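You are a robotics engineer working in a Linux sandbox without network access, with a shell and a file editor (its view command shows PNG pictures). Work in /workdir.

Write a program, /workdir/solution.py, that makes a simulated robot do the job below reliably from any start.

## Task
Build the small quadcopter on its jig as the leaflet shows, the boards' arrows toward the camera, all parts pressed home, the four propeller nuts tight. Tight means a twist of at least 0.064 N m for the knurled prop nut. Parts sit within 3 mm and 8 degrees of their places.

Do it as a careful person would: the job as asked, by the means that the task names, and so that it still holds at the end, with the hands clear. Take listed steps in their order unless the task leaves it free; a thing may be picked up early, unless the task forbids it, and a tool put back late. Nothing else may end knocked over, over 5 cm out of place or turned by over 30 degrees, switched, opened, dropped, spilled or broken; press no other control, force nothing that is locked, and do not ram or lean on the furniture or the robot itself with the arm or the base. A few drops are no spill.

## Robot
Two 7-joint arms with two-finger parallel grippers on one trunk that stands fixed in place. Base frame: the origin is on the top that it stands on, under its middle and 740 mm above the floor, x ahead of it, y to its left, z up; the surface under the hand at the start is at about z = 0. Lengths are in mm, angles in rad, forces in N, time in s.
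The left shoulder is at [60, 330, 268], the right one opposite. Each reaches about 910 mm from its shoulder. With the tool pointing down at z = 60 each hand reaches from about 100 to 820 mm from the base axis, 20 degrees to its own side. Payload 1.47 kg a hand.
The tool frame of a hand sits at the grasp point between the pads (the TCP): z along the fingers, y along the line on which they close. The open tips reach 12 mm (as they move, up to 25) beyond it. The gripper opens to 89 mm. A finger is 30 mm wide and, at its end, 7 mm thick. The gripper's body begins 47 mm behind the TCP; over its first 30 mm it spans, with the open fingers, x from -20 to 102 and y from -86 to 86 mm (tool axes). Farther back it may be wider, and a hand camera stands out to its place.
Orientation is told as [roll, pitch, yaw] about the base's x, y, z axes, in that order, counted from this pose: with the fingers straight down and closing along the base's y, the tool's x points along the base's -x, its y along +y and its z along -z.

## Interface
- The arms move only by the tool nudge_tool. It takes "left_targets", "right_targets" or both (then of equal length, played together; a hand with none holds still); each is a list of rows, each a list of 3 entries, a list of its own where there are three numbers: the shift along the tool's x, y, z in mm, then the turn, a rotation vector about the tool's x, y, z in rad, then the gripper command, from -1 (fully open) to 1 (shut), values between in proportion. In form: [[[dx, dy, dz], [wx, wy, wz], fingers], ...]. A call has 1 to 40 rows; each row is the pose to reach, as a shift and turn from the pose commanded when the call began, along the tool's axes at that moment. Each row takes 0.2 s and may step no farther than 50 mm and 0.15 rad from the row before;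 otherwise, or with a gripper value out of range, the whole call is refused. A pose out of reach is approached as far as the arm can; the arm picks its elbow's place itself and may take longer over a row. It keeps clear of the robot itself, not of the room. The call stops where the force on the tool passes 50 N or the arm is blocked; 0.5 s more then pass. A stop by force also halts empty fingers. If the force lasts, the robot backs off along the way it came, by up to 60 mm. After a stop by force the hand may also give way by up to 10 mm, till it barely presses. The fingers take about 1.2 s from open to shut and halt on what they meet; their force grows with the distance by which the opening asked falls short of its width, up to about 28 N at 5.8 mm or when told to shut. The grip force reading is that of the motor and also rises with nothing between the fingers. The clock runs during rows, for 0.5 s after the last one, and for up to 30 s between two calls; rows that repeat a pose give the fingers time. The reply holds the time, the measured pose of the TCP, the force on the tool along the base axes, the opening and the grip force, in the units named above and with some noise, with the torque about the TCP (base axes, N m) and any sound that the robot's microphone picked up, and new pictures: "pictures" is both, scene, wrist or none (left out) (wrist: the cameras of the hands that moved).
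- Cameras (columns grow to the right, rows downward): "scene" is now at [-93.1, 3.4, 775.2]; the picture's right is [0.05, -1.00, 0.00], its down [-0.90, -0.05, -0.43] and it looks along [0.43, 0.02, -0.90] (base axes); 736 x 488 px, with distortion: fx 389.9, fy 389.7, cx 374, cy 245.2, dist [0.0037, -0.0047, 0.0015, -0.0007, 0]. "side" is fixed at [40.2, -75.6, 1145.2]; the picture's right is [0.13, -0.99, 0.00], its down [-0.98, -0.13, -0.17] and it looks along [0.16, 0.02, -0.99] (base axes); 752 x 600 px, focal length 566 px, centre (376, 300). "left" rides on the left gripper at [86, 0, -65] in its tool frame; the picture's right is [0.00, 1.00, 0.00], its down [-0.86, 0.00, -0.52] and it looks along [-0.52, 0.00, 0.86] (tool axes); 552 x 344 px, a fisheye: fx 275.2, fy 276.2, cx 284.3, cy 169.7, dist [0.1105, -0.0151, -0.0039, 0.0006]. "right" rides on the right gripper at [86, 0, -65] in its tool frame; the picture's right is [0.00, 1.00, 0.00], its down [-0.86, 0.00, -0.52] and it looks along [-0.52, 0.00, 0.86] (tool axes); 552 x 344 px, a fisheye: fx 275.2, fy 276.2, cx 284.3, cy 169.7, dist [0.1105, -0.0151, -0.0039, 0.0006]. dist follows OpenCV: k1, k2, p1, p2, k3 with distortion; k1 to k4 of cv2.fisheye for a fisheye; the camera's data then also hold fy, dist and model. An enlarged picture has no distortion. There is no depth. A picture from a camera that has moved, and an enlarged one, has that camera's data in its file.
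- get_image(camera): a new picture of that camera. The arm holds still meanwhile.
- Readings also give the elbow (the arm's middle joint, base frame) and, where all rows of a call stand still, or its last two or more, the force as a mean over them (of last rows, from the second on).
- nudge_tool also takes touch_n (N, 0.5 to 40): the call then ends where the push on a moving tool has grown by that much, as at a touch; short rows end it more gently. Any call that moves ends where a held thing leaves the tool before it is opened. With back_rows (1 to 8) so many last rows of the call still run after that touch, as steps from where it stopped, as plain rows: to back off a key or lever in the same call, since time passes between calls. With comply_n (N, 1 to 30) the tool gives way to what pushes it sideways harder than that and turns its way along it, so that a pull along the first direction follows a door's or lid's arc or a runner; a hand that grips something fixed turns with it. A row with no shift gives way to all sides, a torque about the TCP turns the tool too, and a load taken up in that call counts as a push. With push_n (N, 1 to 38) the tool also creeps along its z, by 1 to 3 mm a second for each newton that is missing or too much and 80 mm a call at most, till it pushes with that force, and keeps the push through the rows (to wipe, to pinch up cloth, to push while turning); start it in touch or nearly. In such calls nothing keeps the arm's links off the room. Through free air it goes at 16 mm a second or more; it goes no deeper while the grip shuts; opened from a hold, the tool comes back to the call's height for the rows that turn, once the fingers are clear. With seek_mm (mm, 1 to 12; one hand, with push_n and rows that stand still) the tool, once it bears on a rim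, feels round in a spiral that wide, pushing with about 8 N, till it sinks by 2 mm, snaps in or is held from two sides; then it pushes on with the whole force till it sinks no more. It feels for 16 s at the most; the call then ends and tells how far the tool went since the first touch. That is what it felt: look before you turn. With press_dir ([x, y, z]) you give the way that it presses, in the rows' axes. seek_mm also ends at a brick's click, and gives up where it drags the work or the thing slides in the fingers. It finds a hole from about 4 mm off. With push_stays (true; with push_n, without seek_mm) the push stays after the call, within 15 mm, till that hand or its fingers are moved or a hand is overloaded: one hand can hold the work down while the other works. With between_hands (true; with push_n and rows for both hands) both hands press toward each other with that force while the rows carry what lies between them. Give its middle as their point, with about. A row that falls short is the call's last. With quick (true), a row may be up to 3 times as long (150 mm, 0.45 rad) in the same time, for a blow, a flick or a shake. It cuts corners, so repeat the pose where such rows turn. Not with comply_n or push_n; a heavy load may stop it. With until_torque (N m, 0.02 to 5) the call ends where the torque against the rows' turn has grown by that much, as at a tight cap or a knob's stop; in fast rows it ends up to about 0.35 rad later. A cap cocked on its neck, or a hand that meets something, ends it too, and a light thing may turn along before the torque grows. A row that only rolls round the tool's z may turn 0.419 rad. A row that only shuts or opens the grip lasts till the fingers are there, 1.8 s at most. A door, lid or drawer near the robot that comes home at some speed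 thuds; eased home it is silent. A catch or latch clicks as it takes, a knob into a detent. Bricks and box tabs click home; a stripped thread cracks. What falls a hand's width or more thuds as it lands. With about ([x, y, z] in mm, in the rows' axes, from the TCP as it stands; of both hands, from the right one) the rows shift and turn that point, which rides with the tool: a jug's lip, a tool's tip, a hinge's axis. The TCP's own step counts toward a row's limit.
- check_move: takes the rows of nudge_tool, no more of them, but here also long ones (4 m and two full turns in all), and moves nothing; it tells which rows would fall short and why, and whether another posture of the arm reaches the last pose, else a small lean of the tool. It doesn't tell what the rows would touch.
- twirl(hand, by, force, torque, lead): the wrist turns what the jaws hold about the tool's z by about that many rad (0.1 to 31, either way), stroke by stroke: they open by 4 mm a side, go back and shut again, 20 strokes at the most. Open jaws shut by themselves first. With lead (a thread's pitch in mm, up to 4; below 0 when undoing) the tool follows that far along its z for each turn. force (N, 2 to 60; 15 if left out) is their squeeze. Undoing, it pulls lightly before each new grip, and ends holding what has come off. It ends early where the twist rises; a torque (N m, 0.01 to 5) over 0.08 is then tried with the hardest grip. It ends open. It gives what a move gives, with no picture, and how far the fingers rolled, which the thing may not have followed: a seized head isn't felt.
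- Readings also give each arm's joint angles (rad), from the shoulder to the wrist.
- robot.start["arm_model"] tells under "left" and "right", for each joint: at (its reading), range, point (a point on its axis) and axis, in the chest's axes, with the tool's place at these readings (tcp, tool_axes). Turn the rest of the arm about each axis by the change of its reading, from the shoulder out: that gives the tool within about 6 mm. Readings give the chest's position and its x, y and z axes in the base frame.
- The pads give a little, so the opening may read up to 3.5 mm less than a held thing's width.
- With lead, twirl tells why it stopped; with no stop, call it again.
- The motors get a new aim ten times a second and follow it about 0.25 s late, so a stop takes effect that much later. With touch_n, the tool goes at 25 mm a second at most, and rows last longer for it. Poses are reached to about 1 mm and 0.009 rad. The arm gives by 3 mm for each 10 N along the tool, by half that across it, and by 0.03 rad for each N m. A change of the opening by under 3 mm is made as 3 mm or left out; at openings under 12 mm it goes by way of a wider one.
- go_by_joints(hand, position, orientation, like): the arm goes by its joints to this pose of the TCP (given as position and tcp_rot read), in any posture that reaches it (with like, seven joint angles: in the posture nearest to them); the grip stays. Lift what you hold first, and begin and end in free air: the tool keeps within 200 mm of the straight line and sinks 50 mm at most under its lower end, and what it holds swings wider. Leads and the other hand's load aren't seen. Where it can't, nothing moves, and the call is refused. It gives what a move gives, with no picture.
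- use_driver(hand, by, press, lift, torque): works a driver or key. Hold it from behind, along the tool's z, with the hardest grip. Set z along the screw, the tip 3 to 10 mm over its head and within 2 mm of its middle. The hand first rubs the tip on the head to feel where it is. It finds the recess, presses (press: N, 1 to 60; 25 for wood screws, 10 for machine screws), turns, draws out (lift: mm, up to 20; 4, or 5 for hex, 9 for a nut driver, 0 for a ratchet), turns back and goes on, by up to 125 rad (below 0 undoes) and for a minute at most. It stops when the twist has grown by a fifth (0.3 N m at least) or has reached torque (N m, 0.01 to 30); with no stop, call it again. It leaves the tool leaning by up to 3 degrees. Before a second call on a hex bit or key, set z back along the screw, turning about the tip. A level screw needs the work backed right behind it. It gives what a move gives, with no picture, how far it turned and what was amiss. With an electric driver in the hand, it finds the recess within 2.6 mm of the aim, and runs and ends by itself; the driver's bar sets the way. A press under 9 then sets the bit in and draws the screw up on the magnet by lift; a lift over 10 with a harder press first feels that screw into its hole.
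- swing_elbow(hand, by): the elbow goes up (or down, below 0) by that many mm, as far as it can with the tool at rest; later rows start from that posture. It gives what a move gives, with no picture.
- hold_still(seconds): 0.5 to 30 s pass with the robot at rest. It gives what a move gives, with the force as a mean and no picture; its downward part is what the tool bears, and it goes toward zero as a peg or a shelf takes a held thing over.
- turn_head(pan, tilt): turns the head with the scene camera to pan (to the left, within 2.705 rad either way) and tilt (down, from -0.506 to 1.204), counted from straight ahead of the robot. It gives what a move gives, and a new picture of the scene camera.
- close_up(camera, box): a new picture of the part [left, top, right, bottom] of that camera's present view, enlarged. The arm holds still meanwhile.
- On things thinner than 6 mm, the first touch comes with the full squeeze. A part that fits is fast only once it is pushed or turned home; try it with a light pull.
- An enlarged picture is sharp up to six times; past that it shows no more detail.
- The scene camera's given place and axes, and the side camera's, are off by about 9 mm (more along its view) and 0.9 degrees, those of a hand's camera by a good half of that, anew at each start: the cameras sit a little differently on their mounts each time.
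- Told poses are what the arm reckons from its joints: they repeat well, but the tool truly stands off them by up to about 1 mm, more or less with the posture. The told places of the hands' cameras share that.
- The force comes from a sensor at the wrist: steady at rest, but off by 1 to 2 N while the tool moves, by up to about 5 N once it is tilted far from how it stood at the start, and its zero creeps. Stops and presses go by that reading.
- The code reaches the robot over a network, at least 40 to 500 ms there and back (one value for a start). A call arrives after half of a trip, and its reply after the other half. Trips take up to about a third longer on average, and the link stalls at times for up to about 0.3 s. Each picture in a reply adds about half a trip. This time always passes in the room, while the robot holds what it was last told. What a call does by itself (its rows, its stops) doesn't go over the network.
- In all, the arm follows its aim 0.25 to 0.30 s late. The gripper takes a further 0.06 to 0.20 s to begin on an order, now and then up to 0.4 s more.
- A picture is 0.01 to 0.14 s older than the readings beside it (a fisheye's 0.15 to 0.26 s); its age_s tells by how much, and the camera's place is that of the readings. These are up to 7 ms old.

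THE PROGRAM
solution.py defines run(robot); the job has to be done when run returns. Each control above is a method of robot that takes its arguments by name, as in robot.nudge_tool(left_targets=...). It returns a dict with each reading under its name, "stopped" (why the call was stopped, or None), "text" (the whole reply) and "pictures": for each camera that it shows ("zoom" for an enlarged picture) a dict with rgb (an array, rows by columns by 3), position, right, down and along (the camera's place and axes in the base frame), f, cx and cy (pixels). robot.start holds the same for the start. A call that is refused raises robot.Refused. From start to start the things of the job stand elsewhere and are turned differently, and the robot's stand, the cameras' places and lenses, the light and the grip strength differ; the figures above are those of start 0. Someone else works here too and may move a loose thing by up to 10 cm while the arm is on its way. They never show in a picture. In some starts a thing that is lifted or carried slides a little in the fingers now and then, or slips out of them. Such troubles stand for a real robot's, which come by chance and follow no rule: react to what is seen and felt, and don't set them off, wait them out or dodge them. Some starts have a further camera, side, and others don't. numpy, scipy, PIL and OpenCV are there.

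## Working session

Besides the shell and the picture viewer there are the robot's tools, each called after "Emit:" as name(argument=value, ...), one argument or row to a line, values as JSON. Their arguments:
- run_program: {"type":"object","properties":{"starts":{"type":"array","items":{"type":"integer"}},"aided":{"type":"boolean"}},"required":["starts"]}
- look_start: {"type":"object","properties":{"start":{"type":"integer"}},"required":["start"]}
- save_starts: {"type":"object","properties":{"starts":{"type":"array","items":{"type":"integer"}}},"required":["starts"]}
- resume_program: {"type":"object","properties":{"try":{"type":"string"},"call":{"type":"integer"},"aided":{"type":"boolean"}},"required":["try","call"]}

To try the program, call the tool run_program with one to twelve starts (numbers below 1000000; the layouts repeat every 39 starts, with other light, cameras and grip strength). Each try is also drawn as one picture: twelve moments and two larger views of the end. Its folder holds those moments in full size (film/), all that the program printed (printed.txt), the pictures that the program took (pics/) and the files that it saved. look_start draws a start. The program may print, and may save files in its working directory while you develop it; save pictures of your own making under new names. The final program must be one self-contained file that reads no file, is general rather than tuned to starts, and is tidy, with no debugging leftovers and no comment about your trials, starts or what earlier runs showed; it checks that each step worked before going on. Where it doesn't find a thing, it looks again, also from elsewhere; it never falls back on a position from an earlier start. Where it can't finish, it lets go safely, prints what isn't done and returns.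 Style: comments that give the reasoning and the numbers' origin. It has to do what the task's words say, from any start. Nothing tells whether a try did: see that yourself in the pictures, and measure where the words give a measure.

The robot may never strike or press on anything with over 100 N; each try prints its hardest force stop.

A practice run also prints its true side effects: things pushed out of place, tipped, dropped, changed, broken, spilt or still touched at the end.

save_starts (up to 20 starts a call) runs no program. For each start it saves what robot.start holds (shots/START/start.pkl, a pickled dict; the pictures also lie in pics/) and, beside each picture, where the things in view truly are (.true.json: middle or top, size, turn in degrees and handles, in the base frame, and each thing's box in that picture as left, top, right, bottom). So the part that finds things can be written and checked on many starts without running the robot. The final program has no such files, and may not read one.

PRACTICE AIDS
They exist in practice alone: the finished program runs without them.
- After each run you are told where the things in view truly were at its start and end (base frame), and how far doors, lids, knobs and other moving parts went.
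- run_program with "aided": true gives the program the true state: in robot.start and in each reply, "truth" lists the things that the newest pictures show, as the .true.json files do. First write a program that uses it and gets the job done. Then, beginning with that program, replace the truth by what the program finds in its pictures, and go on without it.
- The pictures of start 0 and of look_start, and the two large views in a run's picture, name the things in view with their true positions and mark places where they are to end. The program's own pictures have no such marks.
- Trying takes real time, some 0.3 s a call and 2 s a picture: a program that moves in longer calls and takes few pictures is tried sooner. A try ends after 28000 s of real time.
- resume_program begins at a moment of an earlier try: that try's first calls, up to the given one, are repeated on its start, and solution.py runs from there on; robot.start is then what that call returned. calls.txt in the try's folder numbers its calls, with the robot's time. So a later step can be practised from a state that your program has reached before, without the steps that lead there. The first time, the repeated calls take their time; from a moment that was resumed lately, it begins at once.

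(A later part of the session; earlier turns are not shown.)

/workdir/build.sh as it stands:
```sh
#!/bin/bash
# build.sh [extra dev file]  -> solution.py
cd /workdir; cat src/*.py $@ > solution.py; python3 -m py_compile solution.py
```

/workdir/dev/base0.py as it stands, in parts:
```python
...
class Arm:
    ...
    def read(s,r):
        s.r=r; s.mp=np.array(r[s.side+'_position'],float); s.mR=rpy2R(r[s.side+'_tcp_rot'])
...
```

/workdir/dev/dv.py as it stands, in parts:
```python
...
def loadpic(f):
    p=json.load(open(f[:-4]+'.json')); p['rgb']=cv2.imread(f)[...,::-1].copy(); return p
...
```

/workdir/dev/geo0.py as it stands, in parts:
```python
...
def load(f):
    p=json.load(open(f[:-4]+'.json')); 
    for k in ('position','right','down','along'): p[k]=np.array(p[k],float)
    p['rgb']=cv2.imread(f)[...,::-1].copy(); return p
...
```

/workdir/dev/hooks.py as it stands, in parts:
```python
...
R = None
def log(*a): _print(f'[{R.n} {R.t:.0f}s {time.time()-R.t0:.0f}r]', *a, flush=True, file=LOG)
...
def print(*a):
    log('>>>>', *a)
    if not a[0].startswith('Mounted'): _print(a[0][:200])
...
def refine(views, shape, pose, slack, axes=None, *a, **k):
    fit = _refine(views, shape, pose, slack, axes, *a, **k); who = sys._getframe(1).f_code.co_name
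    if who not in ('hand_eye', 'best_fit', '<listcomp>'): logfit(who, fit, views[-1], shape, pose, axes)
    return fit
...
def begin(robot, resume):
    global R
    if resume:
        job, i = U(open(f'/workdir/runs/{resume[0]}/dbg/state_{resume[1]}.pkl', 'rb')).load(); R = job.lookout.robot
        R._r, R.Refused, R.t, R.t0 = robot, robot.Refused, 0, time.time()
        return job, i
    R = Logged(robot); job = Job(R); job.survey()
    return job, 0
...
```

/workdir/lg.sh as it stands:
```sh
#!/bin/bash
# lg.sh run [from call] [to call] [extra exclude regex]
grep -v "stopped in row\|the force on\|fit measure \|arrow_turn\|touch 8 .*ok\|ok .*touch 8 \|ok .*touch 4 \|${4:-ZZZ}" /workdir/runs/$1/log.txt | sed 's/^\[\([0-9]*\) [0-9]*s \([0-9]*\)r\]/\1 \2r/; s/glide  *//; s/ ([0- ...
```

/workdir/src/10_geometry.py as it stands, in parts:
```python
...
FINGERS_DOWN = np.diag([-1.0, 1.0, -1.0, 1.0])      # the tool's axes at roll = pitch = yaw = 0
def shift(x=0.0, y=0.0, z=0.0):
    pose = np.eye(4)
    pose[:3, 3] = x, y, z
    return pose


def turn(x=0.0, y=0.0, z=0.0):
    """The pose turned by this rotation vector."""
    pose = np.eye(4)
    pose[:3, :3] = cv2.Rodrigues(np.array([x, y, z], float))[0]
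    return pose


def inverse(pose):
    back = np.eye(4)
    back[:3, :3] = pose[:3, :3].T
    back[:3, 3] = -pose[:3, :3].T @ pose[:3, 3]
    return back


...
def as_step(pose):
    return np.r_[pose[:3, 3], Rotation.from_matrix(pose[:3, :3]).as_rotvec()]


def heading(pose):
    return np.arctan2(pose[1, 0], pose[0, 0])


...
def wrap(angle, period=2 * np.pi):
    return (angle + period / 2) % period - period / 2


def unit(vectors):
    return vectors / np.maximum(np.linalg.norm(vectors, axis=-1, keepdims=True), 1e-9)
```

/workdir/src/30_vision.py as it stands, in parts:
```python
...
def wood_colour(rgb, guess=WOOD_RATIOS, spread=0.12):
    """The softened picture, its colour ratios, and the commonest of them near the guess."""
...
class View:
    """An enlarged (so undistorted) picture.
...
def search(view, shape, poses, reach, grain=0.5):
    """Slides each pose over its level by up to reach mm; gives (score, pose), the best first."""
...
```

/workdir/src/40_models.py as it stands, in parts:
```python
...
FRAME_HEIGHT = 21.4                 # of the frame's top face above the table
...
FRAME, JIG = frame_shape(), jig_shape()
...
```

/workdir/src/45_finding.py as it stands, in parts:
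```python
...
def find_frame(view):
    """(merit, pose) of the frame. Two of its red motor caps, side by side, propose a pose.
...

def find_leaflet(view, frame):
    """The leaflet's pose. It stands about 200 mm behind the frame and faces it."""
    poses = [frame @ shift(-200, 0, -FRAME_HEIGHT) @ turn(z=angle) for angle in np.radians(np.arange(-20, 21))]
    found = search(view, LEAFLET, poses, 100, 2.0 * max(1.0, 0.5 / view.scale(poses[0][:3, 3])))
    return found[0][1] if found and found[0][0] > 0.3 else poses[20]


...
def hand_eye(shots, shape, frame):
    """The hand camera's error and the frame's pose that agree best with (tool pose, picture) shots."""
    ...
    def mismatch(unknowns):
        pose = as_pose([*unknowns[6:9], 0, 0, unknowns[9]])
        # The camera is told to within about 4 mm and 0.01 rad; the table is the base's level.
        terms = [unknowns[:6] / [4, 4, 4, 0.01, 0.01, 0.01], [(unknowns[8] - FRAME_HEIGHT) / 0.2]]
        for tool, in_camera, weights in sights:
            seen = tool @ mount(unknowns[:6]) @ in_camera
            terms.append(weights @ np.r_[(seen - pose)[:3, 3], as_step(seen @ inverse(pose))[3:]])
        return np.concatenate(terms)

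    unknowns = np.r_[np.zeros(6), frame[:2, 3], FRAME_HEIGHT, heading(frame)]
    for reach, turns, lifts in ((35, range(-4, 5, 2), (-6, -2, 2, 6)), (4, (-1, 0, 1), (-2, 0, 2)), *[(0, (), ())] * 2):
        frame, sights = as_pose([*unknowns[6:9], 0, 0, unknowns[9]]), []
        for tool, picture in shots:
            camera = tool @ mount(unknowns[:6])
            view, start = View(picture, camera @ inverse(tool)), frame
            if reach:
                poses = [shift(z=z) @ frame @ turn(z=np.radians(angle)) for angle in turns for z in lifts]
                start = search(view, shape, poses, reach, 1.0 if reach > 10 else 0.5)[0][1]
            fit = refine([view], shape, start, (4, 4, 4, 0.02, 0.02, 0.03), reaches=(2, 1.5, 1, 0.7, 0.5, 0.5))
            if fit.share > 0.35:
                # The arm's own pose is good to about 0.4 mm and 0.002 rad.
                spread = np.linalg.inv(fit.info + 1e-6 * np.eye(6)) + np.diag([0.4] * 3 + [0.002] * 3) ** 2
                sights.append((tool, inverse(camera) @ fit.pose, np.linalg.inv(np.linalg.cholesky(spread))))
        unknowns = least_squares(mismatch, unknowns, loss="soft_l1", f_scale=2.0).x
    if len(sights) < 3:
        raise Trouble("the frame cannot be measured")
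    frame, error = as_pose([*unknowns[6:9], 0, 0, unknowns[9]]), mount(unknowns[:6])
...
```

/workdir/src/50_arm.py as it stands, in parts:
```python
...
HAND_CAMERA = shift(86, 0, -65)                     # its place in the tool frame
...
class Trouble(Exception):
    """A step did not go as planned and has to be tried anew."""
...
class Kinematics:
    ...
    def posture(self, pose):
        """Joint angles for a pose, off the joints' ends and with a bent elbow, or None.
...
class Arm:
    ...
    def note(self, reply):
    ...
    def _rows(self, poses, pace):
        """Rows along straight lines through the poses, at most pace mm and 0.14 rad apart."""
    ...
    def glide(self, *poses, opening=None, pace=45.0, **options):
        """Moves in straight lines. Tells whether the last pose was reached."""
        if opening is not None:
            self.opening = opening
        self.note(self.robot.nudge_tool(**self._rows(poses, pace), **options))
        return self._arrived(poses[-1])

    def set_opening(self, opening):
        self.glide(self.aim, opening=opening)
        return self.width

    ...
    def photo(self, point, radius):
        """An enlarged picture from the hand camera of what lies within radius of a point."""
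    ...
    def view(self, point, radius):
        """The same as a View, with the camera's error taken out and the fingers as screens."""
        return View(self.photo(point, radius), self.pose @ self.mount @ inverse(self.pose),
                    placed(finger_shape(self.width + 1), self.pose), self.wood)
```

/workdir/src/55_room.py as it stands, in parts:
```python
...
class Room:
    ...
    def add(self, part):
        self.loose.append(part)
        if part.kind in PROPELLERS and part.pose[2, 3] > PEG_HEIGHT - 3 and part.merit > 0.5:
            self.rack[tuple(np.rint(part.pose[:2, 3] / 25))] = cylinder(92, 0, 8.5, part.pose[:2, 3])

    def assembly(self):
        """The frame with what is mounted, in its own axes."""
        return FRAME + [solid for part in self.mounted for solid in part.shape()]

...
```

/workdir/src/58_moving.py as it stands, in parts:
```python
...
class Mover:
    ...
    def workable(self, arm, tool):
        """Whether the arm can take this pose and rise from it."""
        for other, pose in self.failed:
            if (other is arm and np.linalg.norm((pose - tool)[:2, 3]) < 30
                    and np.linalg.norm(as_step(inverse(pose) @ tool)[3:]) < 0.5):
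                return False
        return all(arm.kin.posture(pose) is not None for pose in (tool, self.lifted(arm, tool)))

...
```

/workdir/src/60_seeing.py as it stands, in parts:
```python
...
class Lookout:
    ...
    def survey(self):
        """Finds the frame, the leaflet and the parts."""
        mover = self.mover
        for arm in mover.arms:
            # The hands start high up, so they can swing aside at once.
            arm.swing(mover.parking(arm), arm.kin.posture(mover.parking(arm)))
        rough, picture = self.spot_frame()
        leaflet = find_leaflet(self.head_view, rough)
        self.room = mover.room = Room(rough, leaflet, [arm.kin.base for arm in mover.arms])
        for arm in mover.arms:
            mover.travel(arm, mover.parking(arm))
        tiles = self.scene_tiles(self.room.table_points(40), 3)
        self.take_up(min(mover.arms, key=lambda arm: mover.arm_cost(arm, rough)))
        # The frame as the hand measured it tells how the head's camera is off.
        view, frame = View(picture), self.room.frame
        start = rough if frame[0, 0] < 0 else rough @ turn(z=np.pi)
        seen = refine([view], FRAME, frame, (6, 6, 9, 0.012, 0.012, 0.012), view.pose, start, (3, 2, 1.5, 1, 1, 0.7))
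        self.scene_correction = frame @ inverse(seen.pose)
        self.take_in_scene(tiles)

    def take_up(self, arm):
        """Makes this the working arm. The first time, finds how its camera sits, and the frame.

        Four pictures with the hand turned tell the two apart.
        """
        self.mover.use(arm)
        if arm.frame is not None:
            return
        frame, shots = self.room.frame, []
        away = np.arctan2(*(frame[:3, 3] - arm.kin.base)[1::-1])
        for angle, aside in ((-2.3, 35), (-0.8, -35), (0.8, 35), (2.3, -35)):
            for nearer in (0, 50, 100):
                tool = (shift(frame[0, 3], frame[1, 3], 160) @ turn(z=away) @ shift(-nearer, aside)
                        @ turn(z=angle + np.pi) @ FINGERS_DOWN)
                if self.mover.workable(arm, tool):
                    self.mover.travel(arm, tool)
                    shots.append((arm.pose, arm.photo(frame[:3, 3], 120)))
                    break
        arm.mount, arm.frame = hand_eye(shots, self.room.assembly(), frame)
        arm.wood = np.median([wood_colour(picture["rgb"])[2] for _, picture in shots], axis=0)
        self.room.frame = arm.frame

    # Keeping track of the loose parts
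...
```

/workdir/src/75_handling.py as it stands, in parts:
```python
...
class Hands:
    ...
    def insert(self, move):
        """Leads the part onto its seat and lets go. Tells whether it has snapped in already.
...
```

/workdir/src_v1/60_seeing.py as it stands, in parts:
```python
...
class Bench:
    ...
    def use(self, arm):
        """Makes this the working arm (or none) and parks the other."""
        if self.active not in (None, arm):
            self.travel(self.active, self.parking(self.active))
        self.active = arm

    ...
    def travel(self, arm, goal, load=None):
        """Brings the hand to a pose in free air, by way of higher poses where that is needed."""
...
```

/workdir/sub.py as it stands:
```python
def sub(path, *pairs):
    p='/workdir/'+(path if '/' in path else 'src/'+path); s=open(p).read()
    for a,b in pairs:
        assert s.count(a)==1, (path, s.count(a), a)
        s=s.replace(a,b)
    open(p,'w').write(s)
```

View /workdir/v/a.png

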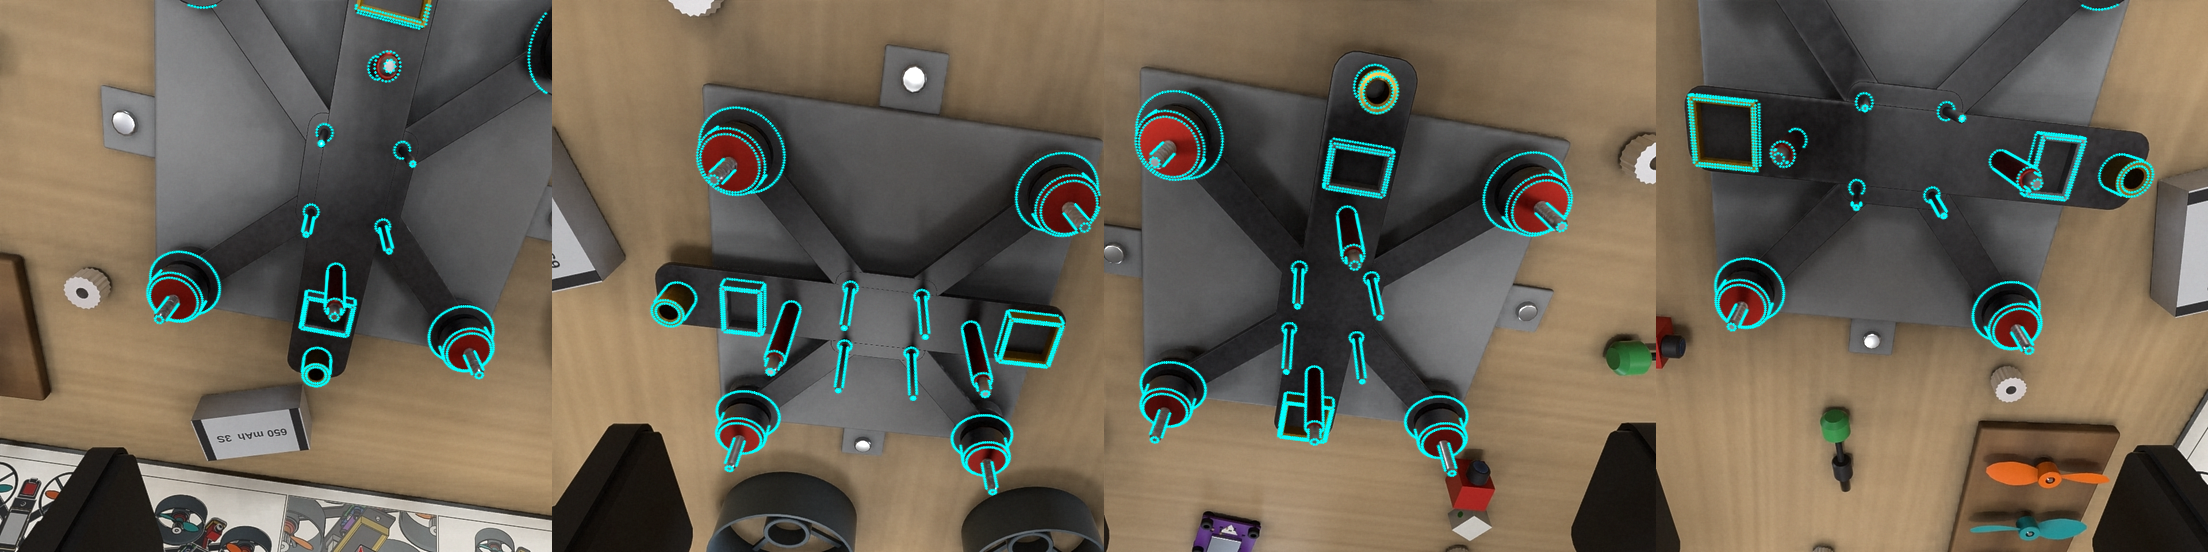

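```bash
cd /workdir; grep "====" runs/013_start0/log.txt; grep -n "twirl" runs/013_start0/log.txt | cut -c1-400 | head -12; python3 - <<'E'
import pickle
s=pickle.load(open('/workdir/shots/0/start.pkl','rb'))
print(s['arm_model']['right']['range'], s['arm_model']['right']['axis'][6], s['arm_model']['right']['tool_axes'])
E
W=200 ./lg.sh 013_start0 | awk '/step 14/,/step 15/'
```

```text
[22 32s 64r] ==== step 0 speed control board at x 0, y 0 of the frame
[104 185s 304r] ==== step 1 flight control board at x 0, y 0 of the frame
[147 259s 426r] ==== step 2 video board at x 0, y 0 of the frame
[168 292s 489r] ==== step 3 receiver at x -60, y 0 of the frame
[215 366s 603r] ==== step 4 camera at x 66, y 0 of the frame
[250 426s 686r] ==== step 5 antenna at x -88, y 0 of the frame
[329 565s 886r] ==== step 6 guard at x 60, y 66 of the frame
[356 609s 944r] ==== step 7 guard at x 60, y -66 of the frame
[387 662s 991r] ==== step 8 guard at x -60, y -66 of the frame
[414 706s 1031r] ==== step 9 guard at x -60, y 66 of the frame
[462 795s 1101r] ==== step 10 teal propeller at x 60, y 66 of the frame
[483 836s 1132r] ==== step 11 orange propeller at x 60, y -66 of the frame
[504 870s 1178r] ==== step 12 teal propeller at x -60, y -66 of the frame
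[525 905s 1237r] ==== step 13 orange propeller at x -60, y 66 of the frame
[546 942s 1298r] ==== step 14 nut at x 60, y 66 of the frame
[579 1136s 1712r] ==== step 15 nut at x 60, y -66 of the frame
[612 1332s 2000r] ==== step 16 nut at x -60, y -66 of the frame
[645 1534s 2429r] ==== step 17 nut at x -60, y 66 of the frame
[697 1744s 2766r] ==== step 18 deck at x 0, y 0 of the frame
[777 1836s 2888r] ==== end
344:[569 1043s 1522r] twirl ['fingers rolled: 18.85', 'strokes: 7']
345:[569 1043s 1522r] twirl False at [270.9 -38.1  74.4] (161r)
346:[571 1104s 1654r] twirl ['fingers rolled: 15.708', 'strokes: 6']
347:[571 1104s 1654r] twirl False at [270.8 -38.8  76. ] (130r)
348:[573 1130s 1702r] twirl ['fingers rolled: 2.321', 'strokes: 3', 'stopped: the twist at the wrist rose to the torque asked for']
349:[573 1130s 1702r] twirl True at [271.3 -38.2  77.3] (46r)
365:[602 1228s 1847r] twirl ['fingers rolled: 16.755', 'strokes: 6']
366:[602 1228s 1847r] twirl False at [299.6  90.7  76. ] (95r)
367:[604 1289s 1919r] twirl ['fingers rolled: 15.533', 'strokes: 6']
368:[604 1289s 1919r] twirl False at [300.5  90.2  76.6] (71r)
369:[606 1325s 1982r] twirl ['fingers rolled: 4.939', 'strokes: 4', 'stopped: the twist at the wrist rose to the torque asked for']
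370:[606 1325s 1982r] twirl True at [300.8  91.3  77.6] (62r)
[[-3.05433, 3.05433], [-2.02458, 2.05949], [-3.05433, 3.05433], [-0.05236, 3.15905], [-3.05433, 3.05433], [-1.65806, 3.10669], [-3.05433, 3.05433]] [0.0006, -0.0007, -1.0] [[-1.0, -0.0002, -0.0006], [-0.0002, 1.0, -0.0007], [0.0006, -0.0007, -1.0]]
546 1298r ==== step 14 nut at x 60, y 66 of the frame
549 1304r look_round right [ 250. -157. 7.] nut[274,-215,7]90 nut[250,-154,7]82
550 1308r next_move right nut[250,-155,7]82 cost 2.5 w 16.3 margin 5.0 lean 0.00->0.00 goal [271.75 -37.21 46.41] seat
554 1315r fit pick 0.76 [ 0.68 0.23 0.05 -0. 0. -0. ] colour 1.00
558 1325r pick width 16.8 force 27.9
562 1336r fit measure_grip 0.89 [ 0.48 0.03 -0.28 -0.04 -0.01 -0. ] colour 1.00
562 1337r fit align 0.82 [-0.23 0.56 0.4 -0.02 0.07 -0.17] 
564 1351r stop touch 10 off [ 0.56 -0.25 10.45] F [0.8, -0.5, 0.7] w 16.8 sq 27.9
567 1358r fit height_on_seat 0.83 [ 0.26 -0.61 0.03 0.08 0.31 -0. ] colour 1.00
569 1522r twirl ['fingers rolled: 18.85', 'strokes: 7']
569 1522r twirl False at [270.9 -38.1 74.4]
571 1654r twirl ['fingers rolled: 15.708', 'strokes: 6']
571 1654r twirl False at [270.8 -38.8 76. ]
573 1702r twirl ['fingers rolled: 2.321', 'strokes: 3', 'stopped: the twist at the wrist rose to the torque asked for']
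573 1702r twirl True at [271.3 -38.2 77.3]
576 1708r twist 0.12 w 16.8
579 1712r fit height_on_seat 0.86 [ 0.63 0.02 0.42 0.05 0. -0. ] colour 0.00
579 1712r ==== step 15 nut at x 60, y -66 of the frame
```

```bash
cd /workdir
cat > /tmp/e1.py <<'E'
import sys; sys.path.insert(0,'/workdir')
from sub import sub
sub('45_finding.py',
('''def find_leaflet(view, frame):''','''def home_in(view, shape, pose, reach, depth):
    """(score, pose) of the frame in the view of a camera whose own place is not known yet.

    It may show up to reach mm aside, and depth mm nearer or farther than the camera is told.
    """
    sight = unit(pose[:3, 3] - view.eye)
    for share, grain in ((1, 1.0), (0.5, 1.0), (0.15, 0.5)):
        poses = [shift(*sight * depth * share * step / 6) @ pose @ turn(z=0.035 * share * angle)
                 for step in range(-6, 7) for angle in (-1, 0, 1)]
        score, pose = max(search(view, shape, poses, reach * share ** 2 + 3, grain), default=(0.0, pose),
                          key=lambda entry: entry[0])
    return score, pose


def find_leaflet(view, frame):'''),
('''        # The camera is told to within about 4 mm and 0.01 rad; the table is the base's level.
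        terms = [unknowns[:6] / [4, 4, 4, 0.01, 0.01, 0.01], [(unknowns[8] - FRAME_HEIGHT) / 0.2]]''',
'''        # The camera is told to within about 8 mm and 0.01 rad; the table is the base's level.
        terms = [unknowns[:6] / [8, 8, 8, 0.01, 0.01, 0.01], [(unknowns[8] - FRAME_HEIGHT) / 0.2]]'''),
('''    for reach, turns, lifts in ((35, range(-4, 5, 2), (-6, -2, 2, 6)), (4, (-1, 0, 1), (-2, 0, 2)), *[(0, (), ())] * 2):
''','''    for reach, depth in ((60, 30), (10, 10), (0, 0), (0, 0)):
'''),
('''            view, start = View(picture, camera @ inverse(tool)), frame
            if reach:
                poses = [shift(z=z) @ frame @ turn(z=np.radians(angle)) for angle in turns for z in lifts]
                start = search(view, shape, poses, reach, 1.0 if reach > 10 else 0.5)[0][1]
''','''            view = View(picture, camera @ inverse(tool))
            start = home_in(view, shape, frame, reach, depth)[1] if reach else frame
'''))
E
python3 /tmp/e1.py; cat > dev/t_he.py <<'E'
exec(open('/workdir/dev/dv.py').read())
import time
for run in sorted(glob.glob('runs/014_*')):
    fs=sorted(glob.glob(run+'/pics/*_zoom.png')); pics=[loadpic(f) for f in fs]
    sc=loadpic(sorted(glob.glob(run+'/pics/*_scene.png'))[-1]); wood=wood_colour(sc['rgb'])[2]
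    t=time.time(); m,rough=find_frame(View(pics[0],wood=wood)); s2,p2=home_in(View(pics[0]),FRAME,rough,5,45)
    print(run,round(float(m),2),round(float(s2),2),p2[:3,3]-rough[:3,3],round(time.time()-t,1))
    shots=[]
    for p in pics[10:14]:
        r=np.array(p['right']); tool=np.eye(4); tool[:3,1]=r; tool[:3,2]=[0,0,-1]; tool[:3,0]=np.cross(r,[0,0,-1]); tool[:3,3]=np.array(p['position'])-tool[:3,:3]@[86,0,-65]; shots.append((tool,p))
    for off in ((0,0,0),(25,-20,.03)):
        t=time.time(); e,f=hand_eye(shots,FRAME,shift(*off[:2])@rough@turn(z=off[2])); print('   ',as_step(inverse(HAND_CAMERA)@e@HAND_CAMERA)*[1,1,1,57.3,57.3,57.3],f[:3,3],round(heading(f)*57.3,2),round(time.time()-t,1))
E
python3 dev/t_he.py
```

```text
runs/014_start39 0.61 0.74 [  6.58  -0.28 -10.39] 5.0
    [-0.18 -2.1  -1.79  0.28 -0.1   0.34] [344.81  12.77  21.4 ] 167.13 34.2
    [ 0.   -1.96 -1.66  0.29 -0.15  0.37] [344.78  12.78  21.4 ] 167.1 23.4
runs/014_start40 0.57 0.69 [-7.86 -3.6  12.78] 2.5
    [ 3.87 -2.21 -3.16 -0.37 -0.02 -0.28] [394.31 262.74  21.4 ] 167.15 23.1
    [ 3.87 -2.21 -3.16 -0.37 -0.02 -0.28] [394.31 262.74  21.4 ] 167.15 25.6
runs/014_start41 0.68 0.76 [0. 0. 0.] 4.2
    [ 5.43  0.3  -0.93  0.1   0.44 -0.27] [345.2   13.36  21.4 ] 167.45 33.3
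    [ 5.43  0.3  -0.93  0.1   0.44 -0.27] [345.2   13.36  21.4 ] 167.45 39.3
runs/014_start42 0.61 0.73 [-6.42  0.35 12.52] 2.2
    [ 3.54  1.88 -2.68 -0.34 -0.21 -0.69] [344.05  13.22  21.4 ] 167.51 28.8
    [ 3.54  1.88 -2.68 -0.34 -0.21 -0.69] [344.05  13.22  21.4 ] 167.51 31.6
runs/014_start43 0.64 0.7 [-1.69 -0.32  4.84] 4.4
    [-12.15  -5.17  13.52  -0.15   0.32   0.3 ] [344.2   13.74  21.41] 167.28 36.7
    [-12.15  -5.17  13.52  -0.15   0.32   0.3 ] [344.2   13.74  21.41] 167.28 34.0
runs/014_start44 0.58 0.69 [-7.72 -3.57 13.39] 4.4
    [ 2.39 -3.95 -3.65  0.04  0.18 -0.23] [394.04 263.73  21.4 ] 167.37 31.2
    [ 2.39 -3.95 -3.65  0.04  0.18 -0.23] [394.04 263.73  21.4 ] 167.37 30.2
runs/014_start45 0.61 0.68 [0.1  0.1  0.61] 3.8
    [ 3.19 -4.26 -1.49  0.12 -0.32 -0.16] [393.49 263.47  21.4 ] 167.5 32.6
    [ 3.16 -4.74 -1.45 -0.03 -0.32 -0.09] [393.56 263.44  21.4 ] 167.36 34.2
runs/014_start46 0.61 0.69 [ 2.26  1.58 -3.03] 3.6
    [-3.36  3.13 -2.04 -0.3  -0.5   0.16] [393.52 264.54  21.4 ] 167.51 21.5
    [-3.36  3.13 -2.04 -0.3  -0.5   0.16] [393.52 264.54  21.4 ] 167.51 26.0
```

```bash
cd /workdir; cat > /tmp/e1.py <<'E'
import sys; sys.path.insert(0,'/workdir')
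from sub import sub
sub('45_finding.py',
('''    sight = unit(pose[:3, 3] - view.eye)
    for share, grain in ((1, 1.0), (0.5, 1.0), (0.15, 0.5)):
        poses = [shift(*sight * depth * share * step / 6) @ pose @ turn(z=0.035 * share * angle)
                 for step in range(-6, 7) for angle in (-1, 0, 1)]
        score, pose = max(search(view, shape, poses, reach * share ** 2 + 3, grain), default=(0.0, pose),
                          key=lambda entry: entry[0])
''','''    sight = unit(pose[:3, 3] - view.eye)
    for share in (1, 0.5, 0.2):
        poses = [shift(*sight * depth * share * step / 5) @ pose for step in range(-5, 6)]
        poses += [pose @ turn(z=0.05 * share * step) for step in (-1, 1)]
        score, pose = (search(view, shape, poses, reach * share ** 2 + 3, 1.0) or [(0.0, pose)])[0]
'''),
('''    for reach, depth in ((60, 30), (10, 10), (0, 0), (0, 0)):
''','''    for attempt in range(4):
'''),
('''            start = home_in(view, shape, frame, reach, depth)[1] if reach else frame
''','''            start = frame if attempt else home_in(view, shape, frame, 60, 30)[1]
'''))
E
python3 /tmp/e1.py; uptime; OMP_NUM_THREADS=1 OPENBLAS_NUM_THREADS=1 python3 dev/t_he.py
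```

```text
 15:11:49 up  4:36,  0 users,  load average: 0.72, 0.90, 0.77
runs/014_start39 0.61 0.66 [ 3.6   0.13 -6.23] 0.8
    [ 0.19 -0.74 -1.65  0.36 -0.21  0.76] [344.39  12.82  21.4 ] 166.72 6.7
    [-0.14 -2.07 -1.77  0.28 -0.11  0.34] [344.8   12.77  21.4 ] 167.12 6.6
runs/014_start40 0.57 0.64 [-9.57 -4.37 14.61] 1.8
    [ 3.87 -2.21 -3.16 -0.37 -0.02 -0.28] [394.31 262.74  21.4 ] 167.15 8.8
    [ 5.63 -0.91 -2.35 -0.56 -0.41 -0.06] [392.78 263.04  21.4 ] 168.54 8.0
runs/014_start41 0.68 0.68 [0. 0. 0.] 1.0
    [ 5.43  0.3  -0.93  0.1   0.44 -0.27] [345.2   13.36  21.4 ] 167.45 6.3
    [ 5.43  0.3  -0.93  0.1   0.44 -0.27] [345.2   13.36  21.4 ] 167.45 7.8
runs/014_start42 0.61 0.63 [-5.58 -0.08  9.25] 1.3
    [ 3.54  1.88 -2.68 -0.34 -0.21 -0.69] [344.05  13.22  21.4 ] 167.51 6.4
    [ 2.65  4.44 -3.46  0.3  -0.12 -0.83] [343.08  13.76  21.4 ] 168.61 8.2
runs/014_start43 0.64 0.64 [-2.3   0.08  3.87] 1.1
    [-12.15  -5.17  13.52  -0.15   0.32   0.3 ] [344.2   13.74  21.41] 167.28 7.8
    [-12.15  -5.17  13.52  -0.15   0.32   0.3 ] [344.2   13.74  21.41] 167.28 6.9
runs/014_start44 0.58 0.66 [-11.4   -5.43  17.53] 0.9
    [ 2.39 -3.95 -3.65  0.04  0.18 -0.23] [394.04 263.73  21.4 ] 167.37 6.6
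    [ 2.39 -3.95 -3.65  0.04  0.18 -0.23] [394.04 263.73  21.4 ] 167.37 9.5
runs/014_start45 0.61 0.62 [ 1.45  0.62 -2.19] 1.4
    [ 3.16 -4.74 -1.45 -0.03 -0.32 -0.09] [393.56 263.44  21.4 ] 167.36 7.2
    [ 3.2  -4.23 -1.63  0.17 -0.3  -0.29] [393.36 263.49  21.4 ] 167.65 6.9
runs/014_start46 0.61 0.62 [ 5.33  2.36 -8.  ] 0.9
    [-3.36  3.13 -2.04 -0.3  -0.5   0.16] [393.52 264.54  21.4 ] 167.51 7.8
    [-4.36  6.12 -3.26  0.38 -0.17  0.17] [393.34 264.33  21.4 ] 167.94 8.6
```

```bash
cd /workdir; cat > /tmp/e1.py <<'E'
import sys; sys.path.insert(0,'/workdir')
from sub import sub
sub('45_finding.py',
('''    sight = unit(pose[:3, 3] - view.eye)
    for share in (1, 0.5, 0.2):
        poses = [shift(*sight * depth * share * step / 5) @ pose for step in range(-5, 6)]
        poses += [pose @ turn(z=0.05 * share * step) for step in (-1, 1)]
        score, pose = (search(view, shape, poses, reach * share ** 2 + 3, 1.0) or [(0.0, pose)])[0]
''','''    sight = unit(pose[:3, 3] - view.eye)
    for share, (farther, angle) in itertools.product((1, 0.5, 0.2), ((depth, 0), (0, 0.08))):
        poses = [shift(*sight * farther * step) @ pose @ turn(z=angle * step) for step in np.linspace(-share, share, 9)]
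        score, pose = (search(view, shape, poses, reach * share ** 2 + 3, 0.5 + 0.5 * share) or [(0.0, pose)])[0]
'''))
E
python3 /tmp/e1.py; sed -i 's/for off in ((0,0,0),(25,-20,.03))/for off in ((0,0,0),(25,-20,.03),(-25,25,-.04))/' dev/t_he.py; OMP_NUM_THREADS=1 OPENBLAS_NUM_THREADS=1 python3 dev/t_he.py
```

```text
runs/014_start39 0.61 0.75 [ 4.49 -0.33 -7.79] 1.1
    [-0.18 -2.1  -1.79  0.28 -0.1   0.34] [344.81  12.77  21.4 ] 167.13 7.8
    [-0.18 -2.1  -1.79  0.28 -0.1   0.34] [344.81  12.77  21.4 ] 167.13 7.9
    [-0.18 -2.1  -1.79  0.28 -0.1   0.34] [344.81  12.77  21.4 ] 167.13 9.5
runs/014_start40 0.57 0.67 [-7.86 -3.6  12.78] 1.4
    [ 3.87 -2.21 -3.16 -0.37 -0.02 -0.28] [394.31 262.74  21.4 ] 167.15 9.4
    [ 3.87 -2.21 -3.16 -0.37 -0.02 -0.28] [394.31 262.74  21.4 ] 167.15 9.1
    [ 3.87 -2.21 -3.16 -0.37 -0.02 -0.28] [394.31 262.74  21.4 ] 167.15 8.3
runs/014_start41 0.68 0.76 [0. 0. 0.] 1.2
    [ 5.43  0.3  -0.93  0.1   0.44 -0.27] [345.2   13.36  21.4 ] 167.45 6.6
    [ 5.43  0.3  -0.93  0.1   0.44 -0.27] [345.2   13.36  21.4 ] 167.45 8.0
    [ 5.43  0.3  -0.93  0.1   0.44 -0.27] [345.2   13.36  21.4 ] 167.45 8.2
runs/014_start42 0.61 0.71 [-5.83  0.36 11.56] 1.3
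    [ 3.54  1.88 -2.68 -0.34 -0.21 -0.69] [344.05  13.22  21.4 ] 167.51 11.8
    [ 3.54  1.88 -2.68 -0.34 -0.21 -0.69] [344.05  13.22  21.4 ] 167.51 8.4
    [ 3.54  1.88 -2.68 -0.34 -0.21 -0.69] [344.05  13.22  21.4 ] 167.51 8.1
runs/014_start43 0.64 0.7 [-2.83 -0.28  6.77] 1.3
    [-12.15  -5.17  13.52  -0.15   0.32   0.3 ] [344.2   13.74  21.41] 167.28 8.0
    [-12.15  -5.17  13.52  -0.15   0.32   0.3 ] [344.2   13.74  21.41] 167.28 7.7
    [-12.15  -5.17  13.52  -0.15   0.32   0.3 ] [344.2   13.74  21.41] 167.28 7.6
runs/014_start44 0.58 0.66 [-6.73 -3.1  11.87] 1.1
    [ 2.39 -3.95 -3.65  0.04  0.18 -0.23] [394.04 263.73  21.4 ] 167.37 7.9
    [ 2.39 -3.95 -3.65  0.04  0.18 -0.23] [394.04 263.73  21.4 ] 167.37 7.9
    [ 2.39 -3.95 -3.65  0.04  0.18 -0.23] [394.04 263.73  21.4 ] 167.37 7.9
runs/014_start45 0.61 0.66 [-0.7  -0.24  1.83] 1.1
    [ 3.16 -4.74 -1.45 -0.03 -0.32 -0.09] [393.56 263.44  21.4 ] 167.36 7.9
    [ 3.19 -5.01 -1.49 -0.12 -0.31 -0.01] [393.52 263.46  21.4 ] 167.23 8.9
    [ 3.16 -4.74 -1.45 -0.03 -0.32 -0.09] [393.56 263.44  21.4 ] 167.36 9.1
runs/014_start46 0.61 0.68 [ 2.67  1.76 -3.64] 1.3
    [-3.36  3.13 -2.04 -0.3  -0.5   0.16] [393.52 264.54  21.4 ] 167.51 8.7
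    [-3.36  3.13 -2.04 -0.3  -0.5   0.16] [393.52 264.54  21.4 ] 167.51 8.4
    [-3.36  3.13 -2.04 -0.3  -0.5   0.16] [393.52 264.54  21.4 ] 167.51 8.3
```

```bash
cd /workdir; cat > /tmp/e1.py <<'E'
import sys; sys.path.insert(0,'/workdir')
from sub import sub
sub('60_seeing.py',
('''        start = rough if frame[0, 0] < 0 else rough @ turn(z=np.pi)
        seen = refine([view], FRAME, frame, (6, 6, 9, 0.012, 0.012, 0.012), view.pose, start, (3, 2, 1.5, 1, 1, 0.7))
''','''        start = home_in(view, FRAME, rough if frame[0, 0] < 0 else rough @ turn(z=np.pi), 5, 45)[1]
        seen = refine([view], FRAME, frame, (7, 7, 15, 0.012, 0.012, 0.012), view.pose, start, (2, 2, 1.5, 1, 1, 0.7))
'''),
('''        Four pictures with the hand turned tell the two apart.
        """
        self.mover.use(arm)
        if arm.frame is not None:
            return
        frame, shots = self.room.frame, []
        away = np.arctan2(*(frame[:3, 3] - arm.kin.base)[1::-1])
        for angle, aside in ((-2.3, 35), (-0.8, -35), (0.8, 35), (2.3, -35)):
            for nearer in (0, 50, 100):
                tool = (shift(frame[0, 3], frame[1, 3], 160) @ turn(z=away) @ shift(-nearer, aside)
                        @ turn(z=angle + np.pi) @ FINGERS_DOWN)
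                if self.mover.workable(arm, tool):
                    self.mover.travel(arm, tool)
                    shots.append((arm.pose, arm.photo(frame[:3, 3], 120)))
                    break
        arm.mount, arm.frame = hand_eye(shots, self.room.assembly(), frame)
        arm.wood = np.median([wood_colour(picture["rgb"])[2] for _, picture in shots], axis=0)
        self.room.frame = arm.frame
''','''        Four pictures with the hand turned tell the two apart; if they do not, more are taken.
        """
        self.mover.use(arm)
        frame, shots = self.room.frame, []
        away = np.arctan2(*(frame[:3, 3] - arm.kin.base)[1::-1])
        for height, angles in ((160, (-2.3, -0.8, 0.8, 2.3)), (210, (1.8, 0.4, -0.4, -1.8))):
            if arm.frame is not None:
                return
            for angle, aside in zip(angles, (35, -35, 35, -35)):
                tools = (shift(frame[0, 3], frame[1, 3], height) @ turn(z=away) @ shift(-nearer, aside)
                         @ turn(z=angle + np.pi) @ FINGERS_DOWN for nearer in (0, 50, 100))
                if self.mover.go_to_any((arm, tool) for tool in tools):
                    shots.append((arm.pose, arm.photo(frame[:3, 3], 120)))
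            arm.mount, arm.frame = hand_eye(shots, self.room.assembly(), frame)
        if arm.frame is None:
            raise Trouble("the frame cannot be measured")
'''))
E
cat > dev/exp8.py <<'E'

RESUME = ('014_start39', 23)
def run(robot):
    job, _ = begin(robot, RESUME); mover = job.mover
    goals = [shift(x, y, 26) @ turn(z=a) @ FINGERS_DOWN for x, y in ((58, -86), (90, -109), (87, 59), (130, 0), (300, 0), (23, -415), (-5, -225)) for a in (0, 1.57, 3.14, -1.57)]
    def probe(arm):
        out = []
        for g in goals:
            if arm.kin.posture(g) is None: out.append('-'); continue
            t = R._r.check_move(**arm._rows([g], 1000))['text']
            out.append('ok' if 'fall short' not in t else 'NO' if 'no clear posture' in t else 'alt' if 'another' in t else '?')
            if out[-1] not in seen: seen.add(out[-1]); log(t)
        log(arm.side, arm.pose[:3, 3], ' | '.join(' '.join(f'{o:3}' for o in out[i:i + 4]) for i in range(0, len(out), 4)))
    seen = set()
    mover.use(None)
    for arm in mover.arms: probe(arm)
    for arm in mover.arms:
        mover.use(arm)
        for a in (0, 2.0):
            mover.travel(arm, shift(260, 0, 160) @ turn(z=np.pi + a * np.sign(arm.kin.base[1])) @ FINGERS_DOWN); probe(arm)
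    arm.set_opening(40); probe(arm)
    arm.glide(shift(-100, 0, 0) @ arm.aim)
    for a in (-2.75, 2.75, -2.75, 0):
        q = arm.q; angle = a - q[6]; n = int(np.ceil(abs(angle) / 0.41))
        rows = [[[0, 0, 0], [0, 0, float(wrap(angle * i / n))], 0.3 if angle > 0 else 0.0] for i in range(n + 1)]
        arm.note(R.nudge_tool(**{arm.side + '_targets': rows}, **({'until_torque': 0.04} if angle > 0 else {}))); log(q, arm.q, arm.pose[:3, 3], arm.reply['stopped'])
E
./build.sh dev/hooks.py dev/exp8.py
```

```text
(no output)
```

Emit:
resume_program(
  try="014_start39",
  call=23,
)

```text
start 39: the program crashed; ended at 59 s after 58 calls; force stops 0; side effects: none; picture: runs/015_start39/film.png
truly, at the start (base frame, mm): speed control board middle [58.0, -86.0, 5.0], turned -132.0 degrees; flight control board middle [64.0, -219.0, 5.0], turned 56.0 degrees; video board middle [180.0, -185.0, 5.0], turned 27.0 degrees; orange propeller middle [368.0, -204.0, 20.0], turned 7.0 degrees; teal propeller middle [381.0, -303.0, 20.0], turned 7.0 degrees; orange propeller middle [387.0, -353.0, 20.0], turned 7.0 degrees; teal propeller middle [374.0, -254.0, 20.0], turned 7.0 degrees; camera middle [274.0, 144.0, 11.0], turned 113.0 degrees; receiver middle [205.0, -15.0, 6.0], turned -14.0 degrees; battery deck middle [573.0, 241.0, 7.0], turned 2.0 degrees; small battery middle [391.0, -121.0, 12.0], turned 172.0 degrees; antenna middle [417.0, -432.0, 12.0], turned -65.0 degrees; propeller guard middle [174.0, 170.0, 15.0], turned -81.0 degrees; knurled prop nut middle [197.0, 43.0, 7.0], turned -115.0 degrees; propeller guard middle [288.0, 374.0, 15.0], turned 131.0 degrees; knurled prop nut middle [273.0, -215.0, 7.0], turned -170.0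 degrees
truly, at the end (base frame, mm): speed control board middle [58.0, -86.0, 5.0], turned -132.0 degrees; flight control board middle [64.0, -219.0, 5.0], turned 56.0 degrees; video board middle [180.0, -185.0, 5.0], turned 27.0 degrees; orange propeller middle [368.0, -204.0, 20.0], turned 7.0 degrees; teal propeller middle [381.0, -303.0, 20.0], turned 7.0 degrees; orange propeller middle [387.0, -353.0, 20.0], turned 7.0 degrees; teal propeller middle [374.0, -254.0, 20.0], turned 7.0 degrees; camera middle [274.0, 144.0, 11.0], turned 113.0 degrees; receiver middle [205.0, -15.0, 6.0], turned -14.0 degrees; battery deck middle [573.0, 241.0, 7.0], turned 2.0 degrees; small battery middle [391.0, -121.0, 12.0], turned 172.0 degrees; antenna middle [417.0, -432.0, 12.0], turned -65.0 degrees; propeller guard middle [174.0, 170.0, 15.0], turned -81.0 degrees; knurled prop nut middle [197.0, 43.0, 7.0], turned -115.0 degrees; propeller guard middle [288.0, 374.0, 15.0], turned 131.0 degrees; knurled prop nut middle [273.0, -215.0, 7.0], turned -170.0 degrees
Traceback (most recent call last):
  File "solution.py", line 2191, in run
    mover.travel(arm, shift(260, 0, 160) @ turn(z=np.pi + a * np.sign(arm.kin.base[1])) @ FINGERS_DOWN); probe(arm)
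    ~~~~~~~~~~~~^^^^^^^^^^^^^^^^^^^^^^^^^^^^^^^^^^^^^^^^^^^^^^^^^^^^^^^^^^^^^^^^^^^^^^^^^^^^^^^^^^^^^^^
  File "solution.py", line 1325, in travel
    raise Trouble(f"the {arm.side} hand did not get through")
<run_path>.Trouble: the left hand did not get through
```

```bash
cd /workdir; ls runs | tail -2; W=700 ./lg.sh $(ls runs | tail -1)
```

```text
014_start46
015_start39
26 9r left hand would fall short: row 1 (row 1: the arm would meet the robot's body; short by 597.0 mm and 0.035 rad; another posture of the arm reaches the last pose)
26 30r left hand would fall short: row 1, 2 (row 1: the arm would meet the robot's body; short by 199.0 mm and 0.017 rad; no clear posture reaches the last pose from here)
26 34r left [ 25.6 760.5 400.3] alt alt alt - | alt alt alt - | alt alt alt - | alt alt alt - | alt alt alt alt | - - - - | NO NO NO - 
26 56r right [ 25.5 -760. 400.2] alt - alt alt | alt - alt alt | alt - alt alt | alt - alt alt | alt alt alt alt | - - - - | - - - - 
27 62r every row is in reach
27 75r left [259.6 -0.1 160.1] ok ok ok - | ok ok ok - | alt ok ok - | ok ok ok - | ok ok ok ok | - - - - | NO NO NO - 
```

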